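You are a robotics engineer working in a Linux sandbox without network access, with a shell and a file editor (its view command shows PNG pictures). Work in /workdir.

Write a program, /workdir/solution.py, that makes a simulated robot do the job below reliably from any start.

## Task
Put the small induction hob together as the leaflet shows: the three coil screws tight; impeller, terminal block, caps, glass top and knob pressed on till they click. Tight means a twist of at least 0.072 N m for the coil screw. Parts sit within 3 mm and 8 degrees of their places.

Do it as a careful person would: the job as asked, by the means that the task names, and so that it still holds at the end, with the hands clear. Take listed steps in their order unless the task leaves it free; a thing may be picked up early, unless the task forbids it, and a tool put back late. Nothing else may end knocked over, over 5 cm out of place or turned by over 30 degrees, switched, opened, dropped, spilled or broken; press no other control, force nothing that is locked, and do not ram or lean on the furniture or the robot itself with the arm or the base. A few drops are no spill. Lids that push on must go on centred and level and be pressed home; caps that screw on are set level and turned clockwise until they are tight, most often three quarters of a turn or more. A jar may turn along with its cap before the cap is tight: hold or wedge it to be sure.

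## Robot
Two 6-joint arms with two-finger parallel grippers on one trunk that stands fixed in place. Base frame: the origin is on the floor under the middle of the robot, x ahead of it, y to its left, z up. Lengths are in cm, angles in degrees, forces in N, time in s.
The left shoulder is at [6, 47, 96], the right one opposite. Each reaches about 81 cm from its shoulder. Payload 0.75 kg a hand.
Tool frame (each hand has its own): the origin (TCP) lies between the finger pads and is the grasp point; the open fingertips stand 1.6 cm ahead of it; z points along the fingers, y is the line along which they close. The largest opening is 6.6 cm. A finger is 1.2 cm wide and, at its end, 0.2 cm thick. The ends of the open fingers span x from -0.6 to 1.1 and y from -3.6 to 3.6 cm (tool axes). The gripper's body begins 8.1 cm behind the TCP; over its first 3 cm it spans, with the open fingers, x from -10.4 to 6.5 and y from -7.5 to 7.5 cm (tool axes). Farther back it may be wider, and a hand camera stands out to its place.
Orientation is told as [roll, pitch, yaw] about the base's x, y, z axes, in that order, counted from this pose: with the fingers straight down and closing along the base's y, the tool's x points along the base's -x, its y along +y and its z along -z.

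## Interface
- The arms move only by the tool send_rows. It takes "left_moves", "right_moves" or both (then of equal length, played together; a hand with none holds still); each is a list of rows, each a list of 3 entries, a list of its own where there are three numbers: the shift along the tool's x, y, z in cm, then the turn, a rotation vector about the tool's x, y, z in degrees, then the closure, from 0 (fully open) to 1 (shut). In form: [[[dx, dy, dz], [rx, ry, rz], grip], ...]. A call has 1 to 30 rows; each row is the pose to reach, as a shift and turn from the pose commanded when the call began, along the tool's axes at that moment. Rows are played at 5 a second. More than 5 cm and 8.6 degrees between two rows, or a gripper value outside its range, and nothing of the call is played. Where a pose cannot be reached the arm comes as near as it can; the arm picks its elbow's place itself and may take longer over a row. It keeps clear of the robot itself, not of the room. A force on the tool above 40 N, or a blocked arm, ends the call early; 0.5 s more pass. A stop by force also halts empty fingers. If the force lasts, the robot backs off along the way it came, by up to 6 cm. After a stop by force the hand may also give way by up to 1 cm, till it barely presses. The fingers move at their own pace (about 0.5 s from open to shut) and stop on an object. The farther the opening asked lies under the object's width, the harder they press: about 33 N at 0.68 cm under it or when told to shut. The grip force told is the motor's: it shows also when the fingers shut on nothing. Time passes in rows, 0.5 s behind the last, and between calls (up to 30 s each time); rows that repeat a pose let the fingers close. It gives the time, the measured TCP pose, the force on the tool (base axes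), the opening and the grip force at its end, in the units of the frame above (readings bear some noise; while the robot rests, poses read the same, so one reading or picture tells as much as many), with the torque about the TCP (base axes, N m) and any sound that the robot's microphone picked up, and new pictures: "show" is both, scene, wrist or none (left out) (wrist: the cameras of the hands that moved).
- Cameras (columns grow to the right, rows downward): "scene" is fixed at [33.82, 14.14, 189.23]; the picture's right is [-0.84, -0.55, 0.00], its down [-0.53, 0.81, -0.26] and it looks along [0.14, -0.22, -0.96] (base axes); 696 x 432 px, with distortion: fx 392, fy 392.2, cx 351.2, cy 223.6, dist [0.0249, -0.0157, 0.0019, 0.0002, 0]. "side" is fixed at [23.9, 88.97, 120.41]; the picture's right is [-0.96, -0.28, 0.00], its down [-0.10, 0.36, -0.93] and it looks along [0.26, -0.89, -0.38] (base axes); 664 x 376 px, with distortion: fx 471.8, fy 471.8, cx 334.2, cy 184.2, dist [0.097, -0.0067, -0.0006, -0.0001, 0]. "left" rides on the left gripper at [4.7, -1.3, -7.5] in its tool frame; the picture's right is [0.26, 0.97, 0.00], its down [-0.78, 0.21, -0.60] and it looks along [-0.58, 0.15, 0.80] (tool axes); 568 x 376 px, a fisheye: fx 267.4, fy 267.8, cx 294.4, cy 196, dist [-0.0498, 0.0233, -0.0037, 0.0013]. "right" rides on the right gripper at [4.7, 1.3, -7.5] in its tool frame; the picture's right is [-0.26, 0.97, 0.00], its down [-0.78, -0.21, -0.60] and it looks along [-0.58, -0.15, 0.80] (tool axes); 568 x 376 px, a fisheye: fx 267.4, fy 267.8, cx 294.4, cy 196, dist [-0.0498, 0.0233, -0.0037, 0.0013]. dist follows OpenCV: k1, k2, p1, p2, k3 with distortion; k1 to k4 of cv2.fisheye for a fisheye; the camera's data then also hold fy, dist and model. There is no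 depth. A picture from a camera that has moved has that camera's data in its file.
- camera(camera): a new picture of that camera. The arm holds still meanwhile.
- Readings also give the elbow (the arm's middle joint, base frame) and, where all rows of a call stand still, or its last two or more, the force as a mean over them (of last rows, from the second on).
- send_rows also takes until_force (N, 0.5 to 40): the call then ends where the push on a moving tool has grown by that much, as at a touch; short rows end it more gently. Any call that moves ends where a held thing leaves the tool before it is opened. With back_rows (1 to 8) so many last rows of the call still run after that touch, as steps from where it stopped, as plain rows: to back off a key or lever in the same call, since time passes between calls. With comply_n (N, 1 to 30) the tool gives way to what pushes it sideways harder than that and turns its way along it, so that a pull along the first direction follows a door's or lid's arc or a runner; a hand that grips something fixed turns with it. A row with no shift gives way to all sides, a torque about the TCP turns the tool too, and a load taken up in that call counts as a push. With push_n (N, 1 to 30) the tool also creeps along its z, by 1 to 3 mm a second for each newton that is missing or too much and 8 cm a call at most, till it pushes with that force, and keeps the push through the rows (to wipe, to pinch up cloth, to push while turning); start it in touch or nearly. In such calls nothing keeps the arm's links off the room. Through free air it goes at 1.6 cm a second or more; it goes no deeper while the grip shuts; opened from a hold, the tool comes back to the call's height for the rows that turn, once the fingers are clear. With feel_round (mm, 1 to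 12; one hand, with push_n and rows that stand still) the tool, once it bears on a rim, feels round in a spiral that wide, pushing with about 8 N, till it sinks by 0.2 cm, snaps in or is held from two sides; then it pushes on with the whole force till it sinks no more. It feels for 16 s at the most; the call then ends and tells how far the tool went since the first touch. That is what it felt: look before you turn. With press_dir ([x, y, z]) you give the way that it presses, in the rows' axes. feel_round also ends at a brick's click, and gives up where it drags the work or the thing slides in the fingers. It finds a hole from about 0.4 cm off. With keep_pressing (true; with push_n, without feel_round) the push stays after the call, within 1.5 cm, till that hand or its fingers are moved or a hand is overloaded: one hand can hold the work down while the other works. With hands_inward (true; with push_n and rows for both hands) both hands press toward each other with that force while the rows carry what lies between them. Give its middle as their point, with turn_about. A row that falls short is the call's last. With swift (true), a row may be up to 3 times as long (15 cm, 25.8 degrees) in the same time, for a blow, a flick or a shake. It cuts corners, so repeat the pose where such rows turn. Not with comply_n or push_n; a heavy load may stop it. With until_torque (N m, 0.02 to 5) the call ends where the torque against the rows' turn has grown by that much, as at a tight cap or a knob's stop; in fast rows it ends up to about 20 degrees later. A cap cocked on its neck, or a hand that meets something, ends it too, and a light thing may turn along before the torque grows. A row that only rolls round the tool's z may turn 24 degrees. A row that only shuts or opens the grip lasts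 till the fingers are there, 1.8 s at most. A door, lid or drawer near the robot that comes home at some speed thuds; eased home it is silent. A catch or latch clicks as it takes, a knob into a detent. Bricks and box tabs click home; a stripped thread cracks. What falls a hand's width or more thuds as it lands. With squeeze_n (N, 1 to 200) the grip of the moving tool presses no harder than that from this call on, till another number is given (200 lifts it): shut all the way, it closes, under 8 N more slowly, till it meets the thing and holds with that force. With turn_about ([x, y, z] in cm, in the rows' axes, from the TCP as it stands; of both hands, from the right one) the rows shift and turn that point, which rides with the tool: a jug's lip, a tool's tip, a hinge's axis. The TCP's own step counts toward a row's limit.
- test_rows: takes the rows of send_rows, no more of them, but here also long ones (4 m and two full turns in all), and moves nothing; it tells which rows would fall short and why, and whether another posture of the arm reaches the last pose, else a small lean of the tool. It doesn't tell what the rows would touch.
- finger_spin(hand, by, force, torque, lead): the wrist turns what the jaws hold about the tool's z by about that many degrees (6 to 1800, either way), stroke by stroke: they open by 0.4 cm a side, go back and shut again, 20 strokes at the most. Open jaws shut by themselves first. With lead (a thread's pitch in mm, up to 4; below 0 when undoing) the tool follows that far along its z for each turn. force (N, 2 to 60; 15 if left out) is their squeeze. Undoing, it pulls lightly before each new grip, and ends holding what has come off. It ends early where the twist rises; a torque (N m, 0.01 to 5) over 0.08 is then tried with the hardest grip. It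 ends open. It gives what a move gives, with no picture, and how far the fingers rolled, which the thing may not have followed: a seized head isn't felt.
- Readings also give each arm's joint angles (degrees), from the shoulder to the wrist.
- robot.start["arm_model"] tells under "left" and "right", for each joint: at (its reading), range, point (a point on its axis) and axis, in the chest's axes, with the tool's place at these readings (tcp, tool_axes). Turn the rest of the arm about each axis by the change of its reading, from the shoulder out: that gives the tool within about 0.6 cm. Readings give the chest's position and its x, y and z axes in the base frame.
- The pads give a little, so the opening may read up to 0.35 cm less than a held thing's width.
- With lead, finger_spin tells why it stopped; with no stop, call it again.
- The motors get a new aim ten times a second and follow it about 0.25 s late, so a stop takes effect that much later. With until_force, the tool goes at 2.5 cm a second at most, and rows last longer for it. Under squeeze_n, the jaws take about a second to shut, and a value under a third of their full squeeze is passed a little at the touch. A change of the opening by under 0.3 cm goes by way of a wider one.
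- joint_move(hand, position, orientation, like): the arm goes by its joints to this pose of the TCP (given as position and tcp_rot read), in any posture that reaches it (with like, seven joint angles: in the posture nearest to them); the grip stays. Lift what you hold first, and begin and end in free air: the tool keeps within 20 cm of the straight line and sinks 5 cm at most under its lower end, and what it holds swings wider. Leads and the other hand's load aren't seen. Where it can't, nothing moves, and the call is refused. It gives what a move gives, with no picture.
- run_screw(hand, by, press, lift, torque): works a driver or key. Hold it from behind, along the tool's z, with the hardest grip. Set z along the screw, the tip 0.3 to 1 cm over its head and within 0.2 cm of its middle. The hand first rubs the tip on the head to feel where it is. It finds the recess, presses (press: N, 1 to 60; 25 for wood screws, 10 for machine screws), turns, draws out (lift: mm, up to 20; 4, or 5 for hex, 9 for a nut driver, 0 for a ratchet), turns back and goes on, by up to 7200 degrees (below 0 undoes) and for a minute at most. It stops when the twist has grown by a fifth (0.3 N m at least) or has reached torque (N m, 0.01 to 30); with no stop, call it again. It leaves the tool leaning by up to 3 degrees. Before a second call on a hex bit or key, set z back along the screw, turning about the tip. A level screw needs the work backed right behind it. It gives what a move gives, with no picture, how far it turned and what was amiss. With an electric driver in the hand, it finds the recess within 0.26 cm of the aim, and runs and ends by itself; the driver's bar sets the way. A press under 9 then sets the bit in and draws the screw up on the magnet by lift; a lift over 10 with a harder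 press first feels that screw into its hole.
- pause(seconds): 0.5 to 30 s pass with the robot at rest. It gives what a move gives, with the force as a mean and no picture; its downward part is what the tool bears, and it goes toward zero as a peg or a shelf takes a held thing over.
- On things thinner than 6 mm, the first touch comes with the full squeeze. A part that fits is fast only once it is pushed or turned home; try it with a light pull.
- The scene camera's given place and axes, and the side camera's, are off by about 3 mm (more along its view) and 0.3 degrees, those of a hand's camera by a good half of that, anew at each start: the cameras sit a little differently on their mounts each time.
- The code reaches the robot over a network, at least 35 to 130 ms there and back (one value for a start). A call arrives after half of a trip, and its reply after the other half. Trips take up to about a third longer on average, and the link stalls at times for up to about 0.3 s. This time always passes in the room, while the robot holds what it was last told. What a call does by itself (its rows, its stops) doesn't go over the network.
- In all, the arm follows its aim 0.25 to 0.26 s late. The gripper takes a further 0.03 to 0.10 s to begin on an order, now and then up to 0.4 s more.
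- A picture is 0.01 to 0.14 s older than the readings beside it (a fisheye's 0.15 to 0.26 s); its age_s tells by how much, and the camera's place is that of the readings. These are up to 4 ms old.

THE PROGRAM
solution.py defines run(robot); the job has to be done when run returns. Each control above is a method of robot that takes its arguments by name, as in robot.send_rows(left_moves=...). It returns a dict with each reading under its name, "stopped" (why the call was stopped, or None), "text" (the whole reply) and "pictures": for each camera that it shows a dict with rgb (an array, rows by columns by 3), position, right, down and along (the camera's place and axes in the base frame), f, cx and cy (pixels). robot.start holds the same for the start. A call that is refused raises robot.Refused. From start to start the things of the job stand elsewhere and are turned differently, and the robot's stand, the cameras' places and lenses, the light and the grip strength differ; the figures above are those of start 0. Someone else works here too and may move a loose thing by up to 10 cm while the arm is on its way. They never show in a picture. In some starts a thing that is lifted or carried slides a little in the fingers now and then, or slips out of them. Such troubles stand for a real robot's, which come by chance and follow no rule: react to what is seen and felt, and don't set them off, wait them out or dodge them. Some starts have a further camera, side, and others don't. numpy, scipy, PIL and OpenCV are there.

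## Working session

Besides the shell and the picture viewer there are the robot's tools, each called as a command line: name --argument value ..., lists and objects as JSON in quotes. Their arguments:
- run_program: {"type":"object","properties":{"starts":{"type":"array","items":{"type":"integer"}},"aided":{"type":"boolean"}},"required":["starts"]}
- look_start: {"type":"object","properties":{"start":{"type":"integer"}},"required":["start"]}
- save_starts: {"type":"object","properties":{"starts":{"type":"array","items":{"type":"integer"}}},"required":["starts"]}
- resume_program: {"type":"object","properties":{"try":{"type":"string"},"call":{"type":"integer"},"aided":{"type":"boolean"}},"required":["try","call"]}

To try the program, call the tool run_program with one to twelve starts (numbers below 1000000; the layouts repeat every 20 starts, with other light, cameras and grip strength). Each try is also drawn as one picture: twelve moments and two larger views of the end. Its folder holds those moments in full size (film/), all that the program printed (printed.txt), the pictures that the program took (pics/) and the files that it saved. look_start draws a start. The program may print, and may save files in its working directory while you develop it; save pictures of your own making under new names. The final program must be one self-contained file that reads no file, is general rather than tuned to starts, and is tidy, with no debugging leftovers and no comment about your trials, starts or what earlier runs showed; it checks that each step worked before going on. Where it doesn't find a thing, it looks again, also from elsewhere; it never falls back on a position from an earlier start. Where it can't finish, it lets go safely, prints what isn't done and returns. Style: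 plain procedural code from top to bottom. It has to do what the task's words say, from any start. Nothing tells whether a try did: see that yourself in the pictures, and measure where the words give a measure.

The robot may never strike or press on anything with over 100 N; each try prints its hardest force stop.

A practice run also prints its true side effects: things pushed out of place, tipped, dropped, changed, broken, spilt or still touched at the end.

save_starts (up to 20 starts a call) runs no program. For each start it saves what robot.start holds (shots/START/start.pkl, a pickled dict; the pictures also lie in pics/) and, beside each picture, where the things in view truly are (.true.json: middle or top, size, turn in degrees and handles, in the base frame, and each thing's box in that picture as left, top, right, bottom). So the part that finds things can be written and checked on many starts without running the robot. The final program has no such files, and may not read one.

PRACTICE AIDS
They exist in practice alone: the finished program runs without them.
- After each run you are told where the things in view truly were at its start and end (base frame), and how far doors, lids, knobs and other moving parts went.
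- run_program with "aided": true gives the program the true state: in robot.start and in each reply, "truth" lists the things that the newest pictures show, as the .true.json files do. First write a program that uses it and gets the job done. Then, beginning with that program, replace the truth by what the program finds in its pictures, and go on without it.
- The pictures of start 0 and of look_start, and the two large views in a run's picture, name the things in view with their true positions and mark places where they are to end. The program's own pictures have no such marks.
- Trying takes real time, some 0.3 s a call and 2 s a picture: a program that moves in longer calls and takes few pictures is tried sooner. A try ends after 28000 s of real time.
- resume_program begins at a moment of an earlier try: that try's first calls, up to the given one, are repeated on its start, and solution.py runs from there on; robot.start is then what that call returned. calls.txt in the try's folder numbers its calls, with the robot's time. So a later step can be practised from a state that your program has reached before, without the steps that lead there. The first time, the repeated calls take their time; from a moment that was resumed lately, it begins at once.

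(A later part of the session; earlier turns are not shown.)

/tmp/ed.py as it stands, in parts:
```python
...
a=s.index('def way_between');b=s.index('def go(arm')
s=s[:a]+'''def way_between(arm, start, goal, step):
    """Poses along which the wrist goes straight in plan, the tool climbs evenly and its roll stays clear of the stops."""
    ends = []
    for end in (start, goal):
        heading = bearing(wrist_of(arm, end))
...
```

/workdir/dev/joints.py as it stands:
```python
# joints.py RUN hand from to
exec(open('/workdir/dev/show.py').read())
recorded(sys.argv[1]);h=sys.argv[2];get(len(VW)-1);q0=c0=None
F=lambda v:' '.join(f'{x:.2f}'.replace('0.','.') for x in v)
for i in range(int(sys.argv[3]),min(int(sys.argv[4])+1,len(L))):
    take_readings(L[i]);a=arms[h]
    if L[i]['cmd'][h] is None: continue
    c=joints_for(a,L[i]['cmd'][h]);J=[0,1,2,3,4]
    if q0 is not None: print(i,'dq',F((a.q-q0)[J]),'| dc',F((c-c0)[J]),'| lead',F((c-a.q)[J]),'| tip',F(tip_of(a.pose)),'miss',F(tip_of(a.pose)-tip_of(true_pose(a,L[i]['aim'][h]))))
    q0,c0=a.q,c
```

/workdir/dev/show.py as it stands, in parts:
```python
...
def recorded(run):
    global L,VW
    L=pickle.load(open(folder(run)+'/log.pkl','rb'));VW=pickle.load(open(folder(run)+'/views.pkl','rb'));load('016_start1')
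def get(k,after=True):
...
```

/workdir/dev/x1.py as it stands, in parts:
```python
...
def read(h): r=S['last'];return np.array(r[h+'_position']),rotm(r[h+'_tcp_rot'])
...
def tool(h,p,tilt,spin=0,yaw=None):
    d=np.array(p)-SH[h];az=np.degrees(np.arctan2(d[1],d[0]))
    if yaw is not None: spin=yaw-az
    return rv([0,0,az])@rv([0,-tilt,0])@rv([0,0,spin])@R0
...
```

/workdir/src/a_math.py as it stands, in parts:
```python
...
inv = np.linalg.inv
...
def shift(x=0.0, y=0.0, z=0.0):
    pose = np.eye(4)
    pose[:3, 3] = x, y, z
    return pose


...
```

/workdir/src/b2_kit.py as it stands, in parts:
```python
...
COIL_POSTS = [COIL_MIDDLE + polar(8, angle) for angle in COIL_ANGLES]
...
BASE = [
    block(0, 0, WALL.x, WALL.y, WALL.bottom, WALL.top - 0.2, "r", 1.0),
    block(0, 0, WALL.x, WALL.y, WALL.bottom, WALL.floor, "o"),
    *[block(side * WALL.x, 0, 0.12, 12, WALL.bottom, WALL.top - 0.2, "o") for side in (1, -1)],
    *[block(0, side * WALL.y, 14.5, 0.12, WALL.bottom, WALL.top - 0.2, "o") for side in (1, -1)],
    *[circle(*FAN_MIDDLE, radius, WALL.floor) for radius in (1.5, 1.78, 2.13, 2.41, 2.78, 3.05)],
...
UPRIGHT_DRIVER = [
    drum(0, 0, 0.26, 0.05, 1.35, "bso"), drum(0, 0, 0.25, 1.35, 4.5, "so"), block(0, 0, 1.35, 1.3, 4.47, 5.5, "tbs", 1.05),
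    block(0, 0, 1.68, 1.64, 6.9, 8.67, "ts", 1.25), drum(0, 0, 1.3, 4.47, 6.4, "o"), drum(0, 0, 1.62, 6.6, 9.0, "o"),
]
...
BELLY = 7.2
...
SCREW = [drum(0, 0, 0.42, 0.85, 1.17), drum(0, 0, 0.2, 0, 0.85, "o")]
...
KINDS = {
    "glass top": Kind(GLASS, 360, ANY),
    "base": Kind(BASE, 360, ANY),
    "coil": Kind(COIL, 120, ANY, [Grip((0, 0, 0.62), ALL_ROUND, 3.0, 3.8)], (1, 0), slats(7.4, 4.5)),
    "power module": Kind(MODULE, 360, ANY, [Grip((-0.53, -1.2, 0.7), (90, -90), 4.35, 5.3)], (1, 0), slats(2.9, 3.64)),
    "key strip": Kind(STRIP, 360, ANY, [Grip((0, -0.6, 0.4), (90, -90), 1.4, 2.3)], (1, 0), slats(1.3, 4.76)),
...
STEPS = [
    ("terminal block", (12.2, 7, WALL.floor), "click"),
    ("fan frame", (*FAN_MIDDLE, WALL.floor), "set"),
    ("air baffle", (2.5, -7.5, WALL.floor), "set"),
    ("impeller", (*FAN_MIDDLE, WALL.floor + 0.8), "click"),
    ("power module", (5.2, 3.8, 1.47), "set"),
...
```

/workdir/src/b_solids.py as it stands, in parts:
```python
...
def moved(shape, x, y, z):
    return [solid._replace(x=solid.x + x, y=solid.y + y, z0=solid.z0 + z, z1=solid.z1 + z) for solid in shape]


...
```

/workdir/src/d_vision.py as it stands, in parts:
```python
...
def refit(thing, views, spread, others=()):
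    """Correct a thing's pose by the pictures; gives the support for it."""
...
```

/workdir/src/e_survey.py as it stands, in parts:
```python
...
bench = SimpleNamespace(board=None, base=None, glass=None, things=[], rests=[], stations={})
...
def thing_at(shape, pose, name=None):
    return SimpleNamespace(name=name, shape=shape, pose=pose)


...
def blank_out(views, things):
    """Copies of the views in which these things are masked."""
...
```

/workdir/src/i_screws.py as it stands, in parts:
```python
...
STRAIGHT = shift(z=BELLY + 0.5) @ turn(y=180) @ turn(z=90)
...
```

```bash
cd /workdir && cut -d' ' -f4- runs/045_start19/notes.txt | sed 's/0\././g' | cut -c1-120
```

```text
like [-39.63 41.16 6.17 -9.47 71.69 53.02] [39.6, 41.1, .0, 6.2, 9.5, 71.7, -53.1]
dt .8 dq .03 .18 .11 -.06 -.06 .10 lead -.05 -.18 -.72 -.39 .00 .14 F [-2.2 2.5 .1]
dt .7 dq -.02 .33 .00 .04 -.06 -.08 lead -.03 -.31 -.72 -.42 -.08 .22 F [-3.9 3.7 .2]
dt .8 dq -.01 .27 -.25 -.00 -.03 -.00 lead -.02 -.38 -.48 -.42 -.21 .23 F [-3.6 3.6 2.2]
dt .7 dq .01 .10 .06 -.03 -.30 .04 lead -.03 -.28 -.53 -.39 -.06 .18 F [-1.4 1.8 1.5]
dt .8 dq -.01 .18 .03 -.01 -.22 .03 lead -.02 -.27 -.57 -.38 .01 .16 F [-2.5 1.9 .7]
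dt .7 dq .03 .17 .04 -.05 -.32 .18 lead -.05 -.23 -.61 -.33 .18 -.02 F [-.6 .8 1.3]
dt .8 dq -.05 .15 .07 .07 -.32 -.13 lead .00 -.19 -.68 -.40 .35 .11 F [-2. 1.1 1.8]
dt .7 dq .01 .53 -.27 -.17 .62 .01 lead -.01 -.51 -.40 -.23 -.41 .11 F [-3.4 2.3 .9]
dt .8 dq .01 .07 -.02 -.02 -.19 .02 lead -.02 -.38 -.38 -.20 -.37 .08 F [-3.4 1.6 1.7]
dt .7 dq .00 .15 .23 -.02 -.38 .07 lead -.02 -.33 -.62 -.18 -.15 .01 F [-3.6 2.8 .8]
dt .8 dq .01 .02 -.03 .00 .02 .00 lead .08 -.35 -.59 -.18 -.16 .01 F [-3. 2.1 .6]
dt .7 dq .00 .19 -.17 .02 .12 -.00 lead .17 -.54 -.42 -.20 -.28 .01 F [-6.4 4.8 .4]
dt .8 dq .10 .06 -.08 -.02 .05 .20 lead .17 -.60 -.34 -.18 -.33 -.19 F [-2.3 1.3 1.5]
dt .8 dq .07 -.09 .27 -.01 -.68 .01 lead .20 -.51 -.60 -.17 .35 -.20 F [ 2.8 -3.3 1.8]
dt .7 dq .12 .07 -.11 .00 .37 -.18 lead .18 -.58 -.49 -.17 -.03 -.01 F [-6.7 5. .8]
dt .8 dq .00 .00 .00 .00 .00 .00 lead .28 -.58 -.49 -.17 -.03 -.01 F [-5.5 4.4 -.3]
dt .7 dq .09 -.06 .11 -.00 -.05 -.00 lead .19 -.52 -.61 -.17 .13 -.01 F [-1.1 .9 1.6]
dt .8 dq .00 .01 .01 -.00 -.01 .00 lead .19 -.52 -.61 -.17 .24 -.01 F [-.1 .5 1.4]
dt .7 dq .03 .06 -.08 -.07 .11 .05 lead .16 -.58 -.53 -.10 .23 -.06 F [-.8 .1 1.3]
dt .8 dq .00 .01 .01 -.00 -.01 .00 lead .16 -.59 -.54 -.10 .34 -.06 F [-1. -.1 1.6]
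dt .7 dq .04 .04 -.07 .06 .46 .01 lead .12 -.63 -.47 -.17 -.01 -.07 F [-3.1 1.6 .4]
dt .8 dq .00 .00 .00 .00 .00 .00 lead .12 -.63 -.47 -.17 .09 -.07 F [-1.2 1.6 -.1]
dt .7 dq .00 .01 .01 -.00 -.01 .00 lead .12 -.63 -.48 -.17 .20 -.07 F [ .6 -.6 1. ]
dt .8 dq -.03 .01 .02 -.02 .33 -.02 lead .15 -.64 -.50 -.15 -.03 -.05 F [-3.9 2.7 .6]
dt .7 dq .01 -.05 -.08 .03 .26 -.02 lead .14 -.59 -.57 -.02 -.29 -.03 F [-7.2 5.5 -.8]
dt .8 dq .04 .10 -.20 -.01 -.38 .13 lead .10 -.70 -.52 .13 .09 -.16 F [ 2.1 -1.9 .6]
dt .7 dq .01 .02 -.04 .00 .02 .00 lead .09 -.71 -.64 .28 .08 -.16 F [-.4 2.2 .7]
dt .8 dq .04 -.04 .14 .51 -.08 -.03 lead .06 -.67 -.93 -.08 .15 -.14 F [-2.6 1.1 .2]
dt .7 dq -.04 .07 -.28 .07 .14 .00 lead .10 -.74 -.79 .01 .01 -.14 F [-6.7 5.1 -.7]
dt .8 dq .01 -.02 -.34 -.00 .22 -.04 lead .09 -.72 -.60 .16 -.21 -.10 F [-6.4 6.2 -.8]
dt .8 dq .01 -.02 -.06 .01 -.26 .10 lead .07 -.70 -.69 .30 .05 -.20 F [ 1.1 -.9 -.2]
dt .7 dq .03 .07 -.11 .42 .01 .08 lead .04 -.77 -.73 .03 .04 -.28 F [-1.7 .9 .5]
dt .8 dq -.02 -.01 -.22 .13 .08 .00 lead .06 -.76 -.66 .05 -.03 -.28 F [-6.7 5.2 -.8]
rows [-39.52 41.71 58.63 -9.53 72.65 53.08] [39.5, 41.7, .0, 58.6, 9.5, 72.6, -53.1]
dt .7 dq -.01 .01 .70 -.02 -.57 .11 lead -.12 -.57 .25 -.38 -.46 .07 F [ 2.2 -1.9 1.4]
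dt .8 dq .00 -.04 .25 -.03 -.34 .05 lead -.12 -.33 -.00 -.35 -.27 .03 F [ 2.8 -1.3 2.3]
dt .7 dq -.07 .44 -.18 .02 -.13 -.03 lead -.05 -.57 .17 -.36 -.29 .06 F [-.2 .6 2.1]
dt .8 dq .01 .30 .23 -.14 -.38 .04 lead -.06 -.67 -.06 -.22 -.06 .02 F [-2.9 3.4 .2]
dt .7 dq -.03 .03 .12 -.05 .06 .01 lead -.03 -.50 -.18 -.17 -.27 .01 F [-1. 1.1 .9]
dt .8 dq .01 .33 -.12 .02 -.07 -.06 lead -.04 -.63 -.06 -.19 -.35 .07 F [-1.7 1.4 1.6]
dt .7 dq -.00 .20 -.03 -.01 -.17 .03 lead -.04 -.62 -.03 -.18 -.33 .05 F [-1.5 1.6 1.4]
dt .8 dq .02 .16 .02 -.09 -.24 -.02 lead -.05 -.58 -.04 -.10 -.24 .07 F [-1.7 -.2 1.3]
dt .8 dq -.00 .25 -.03 .07 -.16 .01 lead -.05 -.63 -.01 -.17 -.23 .06 F [-1.8 1.3 1.9]
dt .7 dq -.02 .32 .06 .02 -.10 .03 lead -.03 -.75 -.07 -.19 -.27 .03 F [-5.9 5. .2]
dt .8 dq .02 .06 -.06 -.07 .08 .04 lead .05 -.82 -.01 -.12 -.35 -.01 F [-3.9 3.5 .6]
dt .7 dq .03 .01 -.00 -.00 -.00 .03 lead .12 -.83 -.01 -.12 -.35 -.04 F [-4.3 3.8 1.3]
dt .8 dq .05 .03 -.05 -.00 .03 .05 lead .17 -.86 .04 -.12 -.38 -.09 F [-3.7 3. .6]
dt .7 dq .06 -.03 .14 .02 -.47 -.02 lead .21 -.83 -.10 -.13 .09 -.07 F [ 2.7 -2.8 1. ]
dt .8 dq .15 .06 -.07 -.04 .22 -.04 lead .16 -.89 -.03 -.10 -.13 -.03 F [.1 .8 . ]
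dt .7 dq .13 -.07 .09 .09 .02 -.10 lead .13 -.82 -.12 -.19 -.15 .07 F [-1.1 -.5 .5]
dt .8 dq .01 -.01 .04 -.00 -.03 .01 lead .12 -.82 -.16 -.19 -.02 .06 F [-.9 1.4 -.3]
dt .7 dq .01 -.01 .04 -.00 -.03 .01 lead .12 -.81 -.20 -.18 .10 .05 F [-1.1 .7 .8]
dt .8 dq .03 .04 -.06 -.05 .08 -.06 lead .09 -.85 -.14 -.13 .12 .10 F [ 3.4 -2.2 1.4]
dt .8 dq .03 -.01 .05 -.05 .19 .05 lead .06 -.84 -.19 -.08 .03 .05 F [ . -.9 .2]
dt .7 dq -.03 .04 -.06 .09 .08 -.07 lead .10 -.87 -.13 -.17 .06 .12 F [-.8 .3 .3]
dt .8 dq .01 -.01 .04 -.00 -.03 .01 lead .09 -.86 -.17 -.17 .18 .11 F [ .4 .3 -.2]
dt .7 dq -.00 -.01 .03 -.02 .34 .00 lead .09 -.86 -.20 -.15 -.05 .11 F [-3.8 3.2 .3]
dt .8 dq .00 .00 .00 .00 .00 .00 lead .09 -.86 -.20 -.15 .05 .11 F [-3.5 2.8 -.1]
dt .7 dq .01 .02 -.04 .00 .02 .00 lead .08 -.87 -.31 .00 .03 .10 F [-4. 1.8 . ]
dt .8 dq .00 -.03 .06 .22 .02 .03 lead .08 -.85 -.52 -.07 .01 .07 F [-4.3 4.1 -.1]
dt .7 dq -.03 .02 -.16 .07 -.28 .13 lead .10 -.87 -.52 .01 .28 -.06 F [ 2.7 -2.8 .9]
dt .8 dq .10 .05 -.05 -.09 -.06 .03 lead .00 -.92 -.62 .24 .35 -.09 F [-.3 .1 -.1]
dt .7 dq .00 -.02 -.05 .11 .27 -.05 lead -.00 -.91 -.72 .28 .08 -.04 F [-6.4 4.7 -1. ]
dt .8 dq .00 -.01 -.02 .52 .04 -.08 lead -.01 -.90 -.85 -.09 .04 .03 F [-3.2 2.9 -1.2]
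dt .7 dq -.01 .08 -.58 -.05 .09 .04 lead .00 -.98 -.41 .11 -.05 -.00 F [-6.4 6.2 -.8]
dt .8 dq .02 -.02 -.47 .29 .32 -.04 lead -.02 -.96 -.10 -.03 -.37 .04 F [-3.8 4.5 -.2]
dt .7 dq .03 .03 -.04 .15 -.00 -.02 lead -.05 -.98 -.21 -.02 -.37 .06 F [-5.6 4.8 -.4]
nolike [-39.59 41.18 6.07 -9.48 71.62 52.96] [39.6, 41.2, .0, 6.0, 9.5, 71.7, -53.0]
dt .7 dq .02 .12 -.10 -.00 -.01 .02 lead -.08 -.14 -.42 -.44 .04 .28 F [.8 .4 2.5]
dt .8 dq .00 .25 .12 .00 -.22 .06 lead -.09 -.19 -.54 -.44 .11 .22 F [-1.7 1.3 1. ]
dt .7 dq -.02 .10 .01 -.02 -.25 .01 lead -.07 -.09 -.55 -.41 .20 .21 F [ .5 -.8 1.5]
dt .8 dq .03 .45 .09 -.19 -.16 .07 lead -.10 -.33 -.63 -.22 .21 .14 F [-4.3 2.2 1. ]
dt .7 dq -.00 .15 -.02 .01 .01 .01 lead -.10 -.29 -.61 -.24 .05 .12 F [-1.2 2.5 1.1]
dt .8 dq -.01 .14 -.02 -.01 -.27 -.08 lead -.09 -.22 -.59 -.22 .17 .21 F [.4 .4 1.3]
dt .7 dq -.00 .15 .02 -.01 -.17 .03 lead -.08 -.17 -.60 -.21 .19 .18 F [ .5 -1. 1.5]
dt .8 dq -.00 .21 -.00 -.01 -.21 .03 lead -.08 -.19 -.60 -.20 .25 .15 F [.1 . 1.3]
dt .7 dq .00 .15 .06 .02 -.08 -.07 lead -.08 -.14 -.66 -.22 .18 .22 F [-.4 .3 2. ]
dt .8 dq .01 .27 -.09 -.04 -.30 .15 lead -.09 -.21 -.57 -.17 .33 .07 F [-.5 .1 2.2]
dt .7 dq -.01 -.01 .05 -.00 -.05 .00 lead .02 -.20 -.62 -.17 .37 .07 F [ .3 -.8 1.2]
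dt .8 dq .00 .02 .00 -.03 .01 .21 lead .12 -.22 -.62 -.15 .36 -.14 F [-.5 .6 1.2]
dt .7 dq .12 -.00 .02 -.02 -.00 .13 lead .10 -.22 -.65 -.13 .36 -.27 F [-1.8 1.3 1.7]
dt .8 dq .03 -.03 .07 .02 -.07 -.17 lead .17 -.19 -.72 -.15 .44 -.10 F [-2. 1.5 1.4]
dt .8 dq .05 .08 -.12 -.07 .13 .07 lead .21 -.27 -.60 -.08 .30 -.17 F [-2.1 1.1 1.3]
dt .7 dq .17 .03 -.01 .00 -.02 -.03 lead .14 -.29 -.59 -.08 .32 -.14 F [-2. 1.7 .6]
dt .8 dq .03 -.03 .08 .01 -.06 -.07 lead .12 -.26 -.68 -.09 .48 -.08 F [-1.4 1.6 1.7]
dt .7 dq -.00 .31 -.00 -.09 .62 -.03 lead .12 -.57 -.67 -.00 -.04 -.05 F [-7.3 5.6 -.3]
dt .8 dq .01 .01 -.04 .00 .03 .00 lead .11 -.58 -.63 -.00 .03 -.05 F [-5.3 3.1 -.4]
dt .7 dq .01 .02 -.03 .00 .02 .00 lead .11 -.60 -.59 -.00 .12 -.05 F [-4.5 3.8 . ]
dt .8 dq .00 .02 -.02 -.01 .01 .11 lead .10 -.62 -.58 .01 .20 -.16 F [ 2. -2. .6]
dt .7 dq .02 -.03 .06 -.09 .41 .04 lead .09 -.58 -.64 .09 -.11 -.20 F [-6.6 5.8 -.9]
dt .8 dq -.03 .04 -.11 .09 .12 -.07 lead .11 -.63 -.53 .00 -.14 -.13 F [-7.2 5.4 .6]
dt .7 dq .03 -.03 .07 -.09 -.09 .07 lead .08 -.60 -.60 .09 .06 -.21 F [-3. 2.1 -1. ]
dt .8 dq .01 .02 -.03 -.00 .00 .01 lead .07 -.62 -.72 .24 .05 -.21 F [-3.5 2.9 -.2]
dt .7 dq .02 -.03 .01 .51 .05 .04 lead .05 -.60 -.88 -.12 .01 -.25 F [-2.6 2.5 -.1]
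dt .8 dq -.01 .08 -.19 .07 .03 -.05 lead .06 -.68 -.84 -.03 -.02 -.20 F [-6.9 4.5 -1.2]
dt .7 dq .01 -.01 -.31 -.01 .18 -.04 lead .05 -.67 -.68 .12 -.20 -.17 F [-7.5 5.4 -.8]
dt .8 dq -.04 .03 -.20 .10 -.11 .10 lead .09 -.70 -.63 .17 -.09 -.27 F [-2.6 2.1 -1. ]
dt .7 dq .01 .04 -.07 .00 .03 .01 lead .07 -.73 -.71 .32 -.13 -.28 F [-5. 4.6 .3]
dt .8 dq .01 -.04 -.29 .48 .08 .00 lead .06 -.70 -.57 -.01 -.20 -.28 F [-8. 5.9 -1.5]
dt .7 dq .00 .06 -.33 .01 .27 -.04 lead .06 -.76 -.39 .13 -.47 -.24 F [-8.2 5.2 -.4]
dt .8 dq -.02 -.12 .22 .14 -.79 -.25 lead .08 -.64 -.76 .14 .33 .01 F [-.1 -1.1 .7]
```

```bash
cd /workdir; grep -E "driver|touch|rolled|lying" runs/043_start19/notes.txt | grep -v find | sed 's/0\././g' | cut -c1-110 | tail -75
```

```text
1269 c891 v142 lying .86 [ .02 .04 .11 .33 -.02 .3 ]
1293 c909 v143 driver .67 [-.35 -.26 7.79] [-.26 .05 .6 ]
1302 c912 v144 driver .66 [-.4 -.29 7.79] [-.28 .04 .6 ]
1309 c919 v144 touch 4.61 [ .01 -.27 -.09] [-8.6 8.9 7.5]
1313 c920 v144 rolled False False 131.82 [-2.9 2.7 7.9]
1318 c923 v145 driver .77 [ .1 -.43 7.58] [-.37 .03 .41]
1327 c933 v145 touch 4.42 [ .02 -.29 -.19] [-3.4 2.3 7.4]
1330 c934 v145 rolled False False 132.64 [-3.7 4.3 3.5]
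1336 c937 v146 driver .64 [-.13 -.18 7.5 ] [-.34 .02 .31]
1341 c943 v146 touch 4.39 [ .1 -.01 -.03] [-2.9 2.9 7. ]
1344 c944 v146 rolled False False 132.62 [ 2.7 -1. 1.9]
1350 c947 v147 driver .63 [-.28 -.14 7.49] [-.34 .01 .3 ]
1358 c957 v147 touch 4.32 [ .12 -.19 -.07] [-1.3 .6 8.6]
1362 c958 v147 rolled False False 132.63 [-2.5 3.1 6. ]
1367 c961 v148 driver .65 [-.15 -.19 7.43] [-.37 .04 .23]
1373 c968 v148 touch 4.52 [ .23 -.08 .2 ] [-3.1 1.3 9.4]
1376 c969 v148 rolled False False 132.37 [-6.1 6. .6]
1382 c972 v149 driver .69 [-.2 -.23 7.38] [-.36 .03 .19]
1388 c980 v149 touch 4.35 [ .03 -.32 -.07] [-.8 .3 7.8]
1393 c981 v149 rolled False False 132.56 [ 3.3 -3.8 9.2]
1399 c984 v150 driver .69 [ .08 -.32 7.21] [-.43 .03 .04]
1405 c991 v150 touch 4.06 [ .03 -.02 -.29] [-3.5 3. 6.6]
1409 c992 v150 rolled False False 132.99 [.3 .1 4.3]
1414 c995 v151 driver .59 [-.27 -.09 7.21] [-.41 .03 .01]
1421 c1003 v151 touch 3.92 [ .13 -.49 -.14] [ 3.5 -5.3 12.2]
1425 c1004 v151 rolled False False 132.23 [ 2.2 -3.2 12.1]
1431 c1007 v152 driver .61 [ .32 -.29 6.84] [-.49 .02 -.31]
1437 c1014 v152 touch 3.85 [ .11 -.14 -.07] [-8.1 7.9 8.8]
1439 c1015 v152 rolled False True -27.07 [-2.5 2.4 -1.7]
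1444 c1019 v153 driver .62 [-.12 -.1 6.77] [-.43 .02 -.42]
1449 c1025 v153 touch 4.16 [-.11 -.09 .31] [-5.9 6.3 1.2]
1455 c1026 v153 rolled True True -17.21 [-5. 4.7 -1.7]
1478 c1036 v154 lying .84 [ .1 .86 .17 .2 .4 -2.69]
1544 c1077 v159 lying .86 [.01 .02 .1 .3 .02 . ]
1568 c1095 v160 driver .69 [-.36 .26 7.6 ] [-.3 .08 .4 ]
1577 c1098 v161 driver .6 [-.39 .27 7.66] [-.34 .06 .47]
1584 c1106 v161 touch 4.06 [ .3 -.1 -.64] [ .7 -.1 7.2]
1589 c1107 v161 rolled False False 132.85 [-6.4 6.1 4.1]
1595 c1110 v162 driver .59 [-.46 .29 7.63] [-.33 .07 .43]
1602 c1119 v162 touch 3.43 [-.02 -.26 -.63] [-.2 -.5 7. ]
1606 c1120 v162 rolled False True 47.46 [-3.7 5.3 -1.8]
1612 c1124 v163 driver .78 [1.21 .33 7.3 ] [-.39 .03 .28]
1619 c1132 v163 touch 3.57 [ .03 .02 -.49] [-4.9 4.7 8. ]
1622 c1133 v163 rolled True True -102.28 [-.6 .7 1.3]
1646 c1144 v164 lying .86 [ .46 .78 .14 .19 .15 -1.08]
1715 c1187 v169 lying .86 [ .01 .01 .1 .32 .02 -.05]
1736 c1202 v170 driver .54 [.07 .1 7.57] [-.09 -. .37]
1746 c1205 v171 driver .6 [-.69 .28 7.52] [-.27 .04 .34]
1751 c1211 v171 touch 4.77 [ .23 -.01 .07] [ .4 -.4 6.5]
1755 c1212 v171 rolled False True 44.38 [ 5.2 -3.2 2.7]
1760 c1216 v172 driver .4 [-.16 .34 7.4 ] [-.07 -.01 .21]
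1768 c1225 v172 touch 3.96 [-.08 .09 -.8 ] [-5.6 3.2 7.9]
1774 c1226 v172 rolled True False -2.21 [-4.9 2.6 -.9]
1778 c1229 v173 driver .39 [-.14 .41 7.38] [-.04 -.01 .19]
1784 c1236 v173 touch 4.33 [-.01 .02 .37] [-7.6 6. 8.2]
1786 c1237 v173 rolled False True 38.29 [ 2.9 -2.7 .9]
1792 c1241 v174 driver .4 [.2 .29 7.34] [ .07 -.06 .15]
1797 c1247 v174 touch 4.19 [ .18 -.13 .13] [-7.8 7.2 9. ]
1805 c1248 v174 rolled True False -2.26 [-3.8 2.1 -.3]
1809 c1251 v175 driver .34 [.23 .38 7.3 ] [ .12 -.04 .12]
1832 c1260 v176 lying .83 [-.34 .39 .07 -.05 -.03 .15]
1832 c1260 v176 Traceback (most recent call last): File "solution.py", line 2006, in run main() ~~~~^^ File "s
```

```bash
cd /workdir && python dev/show.py 043:19 4 150 3 144n 144 153n 153 161n 161 162n 163n && python dev/joints.py 043:19 left 912 960 | cut -c1-170
```

```text
913 dq -.20 .71 .98 .03 -.62 | dc -.09 .23 1.28 -.02 -1.26 | lead -.10 -.53 -.48 -.04 -.25 | tip 45.91 6.71 86.82 miss -.13 .01 -.54
914 dq -.03 -.88 .15 .13 -.75 | dc .10 -2.10 -.39 .18 -.18 | lead .03 -1.75 -1.02 .00 .32 | tip 46.17 6.47 87.62 miss .14 -.20 .56
915 dq -.10 .89 .13 .24 .13 | dc -.04 2.41 .17 .10 .30 | lead .10 -.23 -.98 -.13 .49 | tip 45.99 6.64 86.66 miss -.04 -.03 -.09
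916 dq .13 .47 -.16 -.16 .11 | dc -.00 .41 -.01 -.00 -.48 | lead -.03 -.29 -.83 .03 -.10 | tip 46.00 6.72 86.28 miss -.04 .07 -.07
917 dq .00 .22 -.19 -.07 -.10 | dc .00 .29 .02 -.00 -.18 | lead -.03 -.21 -.63 .09 -.18 | tip 46.04 6.65 86.17 miss -.01 .00 .11
918 dq -.09 -.10 .21 -.05 -.46 | dc .00 .29 .03 .00 -.19 | lead .05 .18 -.81 .15 .09 | tip 46.04 6.50 86.16 miss -.03 -.13 .41
919 dq -.13 .26 -.50 .14 .25 | dc .00 .29 .02 .00 -.19 | lead .18 .22 -.29 .01 -.36 | tip 46.04 6.39 86.17 miss -.04 -.23 .71
920 dq .08 .42 -.07 .13 -.04 | dc .00 .00 .00 .00 .00 | lead .10 -.21 -.22 -.11 -.32 | tip 46.35 6.75 85.78 miss .27 .12 .33
921 dq -.01 .08 -2.59 -.02 2.78 | dc -.23 -2.20 -2.83 .11 2.81 | lead -.12 -2.49 -.46 .02 -.28 | tip 46.35 6.72 87.05 miss .00 -.03 -.03
922 dq -.11 -.63 .45 .04 -.56 | dc .00 .00 .00 .00 .00 | lead -.02 -1.86 -.91 -.03 .28 | tip 46.12 6.32 87.45 miss -.23 -.42 .36
923 dq .00 -.01 -.04 -.00 .05 | dc .00 .00 .00 .00 .00 | lead -.02 -1.85 -.86 -.03 .23 | tip 46.12 6.32 87.48 miss .02 -.18 .39
924 dq .64 -2.38 5.60 -1.06 -3.06 | dc .72 -2.76 6.13 -.89 -3.31 | lead .06 -2.23 -.33 .15 -.03 | tip 45.72 7.07 86.90 miss -.17 -.11 -.18
925 dq -.01 -.09 .59 .59 -.88 | dc -.09 2.09 -.46 .56 -.17 | lead -.02 -.05 -1.38 .13 .68 | tip 45.93 7.16 86.69 miss .02 -.02 -.10
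926 dq -.00 .46 -.14 .27 .08 | dc -.01 .13 .57 .02 -.24 | lead -.03 -.38 -.67 -.13 .35 | tip 45.97 7.26 86.31 miss .06 .08 -.18
927 dq .02 .11 -.17 -.37 .42 | dc -.01 -1.97 -.12 -.32 .09 | lead -.05 -2.45 -.61 -.07 .02 | tip 45.81 7.25 86.29 miss -.10 .07 -.19
928 dq -.03 -.31 .23 .22 -.12 | dc .02 -.10 -.17 .14 -.02 | lead -.00 -2.24 -1.01 -.15 .12 | tip 45.85 7.29 86.48 miss -.07 .11 -.01
929 dq .01 -.01 -.13 -.28 -.01 | dc -.03 -.05 .23 -.10 -.27 | lead -.04 -2.28 -.65 .03 -.15 | tip 45.83 7.18 86.55 miss -.08 .00 .07
930 dq .03 .91 -.56 .13 .08 | dc .00 2.37 .01 -.01 -.24 | lead -.07 -.82 -.09 -.10 -.47 | tip 45.93 7.19 85.95 miss .01 .02 -.14
931 dq -.01 .06 -.11 -.14 -.10 | dc .00 .30 .01 -.00 -.18 | lead -.06 -.58 .03 .03 -.55 | tip 45.94 7.10 85.94 miss .01 -.06 .16
932 dq -.15 -.01 .07 .02 -.49 | dc -.00 .29 .01 .00 -.18 | lead .09 -.28 -.04 .02 -.24 | tip 45.95 6.89 85.92 miss .01 -.26 .43
933 dq .04 .12 -.00 -.07 -.05 | dc -.00 .30 .01 .00 -.19 | lead .05 -.10 -.02 .10 -.38 | tip 45.96 6.90 85.80 miss .01 -.24 .61
934 dq .30 .27 -.33 .16 -.36 | dc .00 .00 .00 .00 .00 | lead -.25 -.37 .30 -.06 -.02 | tip 46.61 7.23 85.71 miss .66 .09 .52
935 dq -.11 -.48 -2.22 .07 2.37 | dc .35 -2.37 -3.22 -.09 2.31 | lead .21 -2.25 -.70 -.23 -.07 | tip 46.65 7.08 87.34 miss .04 -.15 .33
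936 dq .10 -.18 -.04 -.17 -.18 | dc .00 .00 .00 .00 .00 | lead .11 -2.07 -.66 -.06 .11 | tip 46.51 6.78 87.55 miss -.10 -.45 .54
937 dq -.03 -.08 .11 .07 -.09 | dc .00 .00 .00 .00 .00 | lead .13 -1.99 -.76 -.14 .20 | tip 46.51 6.78 87.56 miss .15 -.20 .56
938 dq -.25 -.01 .50 .23 .09 | dc -.52 .75 1.27 .26 -.02 | lead -.14 -1.23 -.00 -.10 .10 | tip 46.23 6.84 87.31 miss .10 -.11 .50
939 dq -.01 1.02 .03 .02 .17 | dc .12 1.83 -.65 .02 .03 | lead -.01 -.42 -.68 -.10 -.04 | tip 46.06 7.01 86.28 miss -.09 .08 -.23
940 dq .00 .15 -.00 .02 -.45 | dc -.01 .17 .01 .03 -.28 | lead -.02 -.40 -.67 -.09 .12 | tip 46.17 6.91 86.13 miss .01 -.01 -.08
941 dq .09 .27 .06 -.00 -.07 | dc .01 .38 .05 -.00 -.26 | lead -.10 -.30 -.67 -.09 -.07 | tip 46.19 7.00 85.82 miss .03 .10 .02
942 dq -.01 .28 -.23 .07 .03 | dc -.01 .31 -.02 .00 -.17 | lead -.10 -.26 -.46 -.16 -.28 | tip 46.23 6.99 85.67 miss .06 .09 .17
943 dq -.03 .01 -.02 -.06 -.20 | dc .00 .29 .02 -.01 -.19 | lead -.07 .02 -.42 -.10 -.27 | tip 46.26 6.89 85.68 miss .07 .01 .47
944 dq .11 .25 -.34 .07 .04 | dc .00 .00 .00 .00 .00 | lead -.18 -.23 -.08 -.17 -.31 | tip 46.65 7.17 85.61 miss .46 .28 .40
945 dq .04 -.71 -1.44 .01 1.59 | dc .28 -2.40 -2.83 .09 2.50 | lead .07 -1.92 -1.47 -.10 .60 | tip 46.77 7.11 87.06 miss .12 -.06 .16
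946 dq -.00 -.11 -.34 -.07 -.02 | dc .00 .00 .00 .00 .00 | lead .07 -1.81 -1.13 -.03 .62 | tip 46.62 6.72 87.36 miss -.03 -.44 .45
947 dq .03 .03 .04 -.07 .01 | dc .00 .00 .00 .00 .00 | lead .04 -1.84 -1.16 .04 .61 | tip 46.61 6.74 87.31 miss .21 -.18 .40
948 dq -.41 -.41 2.18 -.07 -1.17 | dc -.47 -.74 2.85 -.21 -1.51 | lead -.02 -2.17 -.49 -.09 .27 | tip 46.03 6.72 86.57 miss -.16 -.05 -.17
949 dq .01 .37 -.09 .26 .18 | dc .05 1.97 -.31 .36 -.36 | lead .02 -.57 -.71 -.00 -.27 | tip 46.05 6.87 86.25 miss -.12 .11 -.19
950 dq .01 .15 .14 .01 -.31 | dc .02 .21 -.09 .02 -.36 | lead .02 -.51 -.94 .01 -.33 | tip 46.08 6.86 86.03 miss -.11 .11 -.11
951 dq -.01 .07 -.14 -.04 -.72 | dc .00 -1.86 .15 .00 -.25 | lead .03 -2.44 -.65 .05 .14 | tip 46.28 6.61 86.04 miss .10 -.14 -.10
952 dq -.00 -.48 .17 .01 .04 | dc -.01 -.06 -.10 .05 .41 | lead .03 -2.02 -.93 .09 .51 | tip 46.28 6.62 86.42 miss .09 -.13 .28
953 dq .00 .09 -.09 .27 .28 | dc -.01 1.86 .15 .04 .15 | lead .02 -.25 -.68 -.14 .38 | tip 46.30 6.75 86.37 miss .12 -.00 .23
954 dq .00 .42 .23 -.01 -.37 | dc -.00 .39 .03 -.00 -.52 | lead .02 -.29 -.89 -.13 .24 | tip 46.27 6.77 85.83 miss .08 .03 .09
955 dq -.02 .08 -.11 -.00 .03 | dc .00 .30 .01 .00 -.19 | lead .04 -.06 -.77 -.13 .02 | tip 46.27 6.74 85.81 miss .07 .01 .37
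956 dq -.01 .22 .03 -.00 -.11 | dc .00 .30 .00 .00 -.18 | lead .05 .02 -.79 -.12 -.06 | tip 46.26 6.75 85.58 miss .05 .02 .44
957 dq -.10 -.00 .02 -.06 -.37 | dc .00 .30 .01 -.00 -.20 | lead .15 .32 -.80 -.06 .11 | tip 46.27 6.57 85.57 miss .05 -.14 .73
958 dq .19 .41 -.50 -.09 .58 | dc .00 .00 .00 .00 .00 | lead -.05 -.10 -.30 .03 -.47 | tip 46.56 6.98 85.42 miss .35 .26 .58
959 dq .02 -.10 -2.46 -.01 2.55 | dc .18 -2.47 -2.69 .05 2.93 | lead .12 -2.47 -.53 .09 -.09 | tip 46.64 6.92 86.81 miss .08 -.06 .08
960 dq .04 -.12 -.34 .16 .19 | dc .00 .00 .00 .00 .00 | lead .08 -2.35 -.19 -.07 -.27 | tip 46.53 6.69 87.10 miss -.04 -.29 .38
```

View /tmp/a.png

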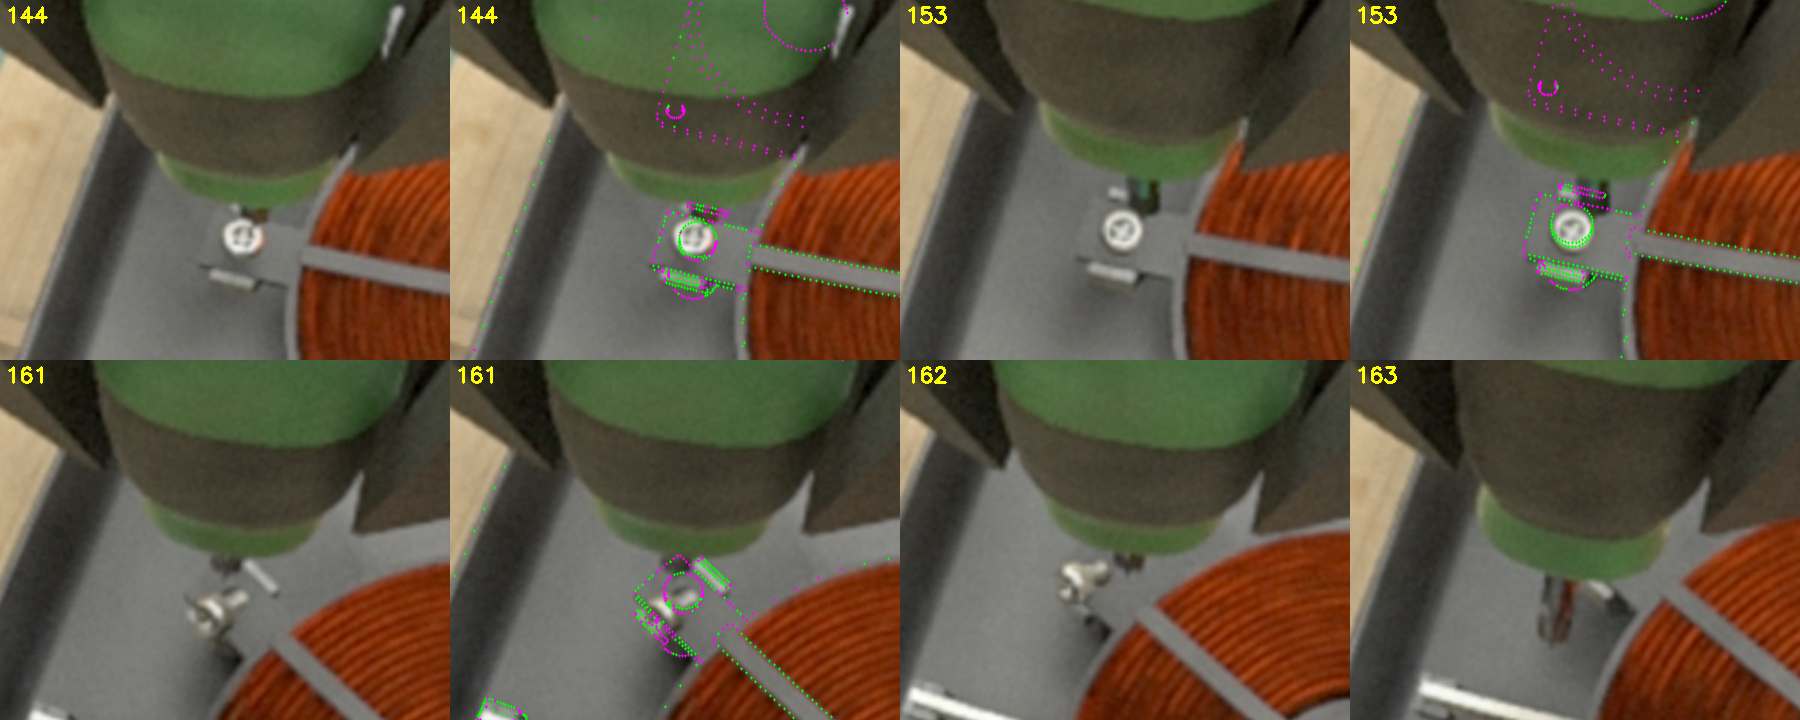

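```bash
cd /workdir && grep -H STATE runs/040_*/notes.txt runs/043_*/notes.txt | grep -E "t1 |t2 |survey|t7|t14|t20" | head -30; ls -l --time-style=full-iso runs/031_*/log.pkl runs/016_*/log.pkl | awk '{print $7,$9}' | cut -c1-8,19-; cat > /tmp/z.py <<'E'
exec(open('/workdir/dev/show.py').read())
recorded('043:19')
for k in list(range(144,154))+[161,162,163,171,172,173,174,175]:
    v=get(k);a=v.arm;b=bench.base
    b.pose=b.pose@shift(-.1);b.shape=BASE+sum([moved(KINDS[n].shape,*p) for n,p,h in STEPS[:13]],[])
    a.held=shift(-.3,0,-.2)@STRAIGHT
    d=thing_at(moved(UPRIGHT_DRIVER,0,0,-BELLY),v.tool.pose@a.held@shift(z=BELLY));sd=refit(d,[v],(.05,.2,.3,3,1,1))
    w=blank_out([v],[d])[0]
    sb=refit(b,[w],(.15,.15,.06,.12,.12,.6),bench.things)
    post=COIL_POSTS[0 if k<160 else 2 if k<170 else 1]
    s=thing_at(SCREW,b.pose@shift(*post,3.3));ss=refit(s,[w],(.02,.02,.3,.01,.01,.001))
    print(k,round(sd,2),round(sb,2),round(ss,2),(inv(b.pose)@s.pose)[:3,3]-(*post,0))
E
python /tmp/z.py
```

```text
runs/040_start1/notes.txt:100 c56 v24 STATE survey 20:11:38 cpu 49
runs/040_start10/notes.txt:102 c56 v24 STATE survey 20:11:39 cpu 50
runs/040_start13/notes.txt:104 c56 v24 STATE survey 20:11:31 cpu 50
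runs/040_start14/notes.txt:104 c56 v24 STATE survey 20:11:36 cpu 49
runs/040_start14/notes.txt:343 c192 v44 STATE parked 20:14:22 cpu 54
runs/040_start7/notes.txt:100 c56 v24 STATE survey 20:11:42 cpu 49
runs/040_start7/notes.txt:332 c190 v44 STATE parked 20:14:21 cpu 54
runs/043_start13/notes.txt:104 c56 v24 STATE t1 21:03:31 cpu 54
runs/043_start13/notes.txt:157 c69 v25 STATE t2 21:03:56 cpu 55
runs/043_start13/notes.txt:527 c321 v59 STATE t7 21:09:09 cpu 72
runs/043_start15/notes.txt:101 c56 v24 STATE t1 21:03:26 cpu 55
runs/043_start15/notes.txt:153 c69 v25 STATE t2 21:03:50 cpu 55
runs/043_start15/notes.txt:526 c342 v63 STATE t7 21:09:09 cpu 73
runs/043_start16/notes.txt:106 c56 v24 STATE t1 21:03:31 cpu 53
runs/043_start16/notes.txt:160 c69 v25 STATE t2 21:03:56 cpu 53
runs/043_start19/notes.txt:101 c56 v24 STATE t1 21:03:30 cpu 55
runs/043_start19/notes.txt:153 c69 v25 STATE t2 21:03:57 cpu 55
runs/043_start19/notes.txt:513 c322 v59 STATE t7 21:08:53 cpu 72
runs/043_start19/notes.txt:960 c671 v111 STATE t14 21:16:26 cpu 89
runs/043_start19/notes.txt:1646 c1144 v164 STATE t20 21:31:40 cpu 106
14:54:52 runs/016_start0/log.pkl
14:54:26 runs/016_start1/log.pkl
14:54:29 runs/016_start10/log.pkl
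14:54:28 runs/016_start18/log.pkl
14:54:51 runs/016_start2/log.pkl
14:54:27 runs/016_start33/log.pkl
17:53:36 runs/031_start1/log.pkl
17:53:19 runs/031_start11/log.pkl
17:53:35 runs/031_start12/log.pkl
17:53:54 runs/031_start17/log.pkl
17:53:38 runs/031_start2/log.pkl
17:53:18 runs/031_start3/log.pkl
17:53:19 runs/031_start4/log.pkl
17:53:55 runs/031_start5/log.pkl
17:53:55 runs/031_start6/log.pkl
17:53:39 runs/031_start7/log.pkl
17:53:52 runs/031_start8/log.pkl
17:53:16 runs/031_start9/log.pkl
144 0.58 0.8 0.86 [ 0.   -0.    3.51]
145 0.71 0.82 0.0 [ 0.  -0.   3.3]
146 0.65 0.8 0.81 [-0.  -0.   3.5]
147 0.64 0.8 0.86 [-0.   -0.    3.44]
148 0.66 0.8 0.88 [-0.   -0.    3.43]
149 0.65 0.81 0.0 [0.  0.  3.3]
150 0.69 0.8 0.0 [ 0.  -0.   3.3]
151 0.64 0.8 0.91 [-0.   -0.    3.35]
152 0.62 0.8 0.0 [0.  0.  3.3]
153 0.64 0.8 0.87 [-0.   -0.    3.31]
161 0.6 0.77 0.38 [-0.   -0.    3.66]
162 0.61 0.79 0.41 [-0.   -0.    3.36]
163 0.71 0.79 0.0 [0.  0.  3.3]
171 0.57 0.77 0.89 [-0.   0.   3.5]
172 0.63 0.8 0.0 [ 0.  -0.   3.3]
173 0.52 0.79 0.0 [-0.  -0.   3.3]
174 0.42 0.78 0.0 [-0.  -0.   3.3]
175 0.38 0.75 0.31 [-0.    0.    3.42]
```

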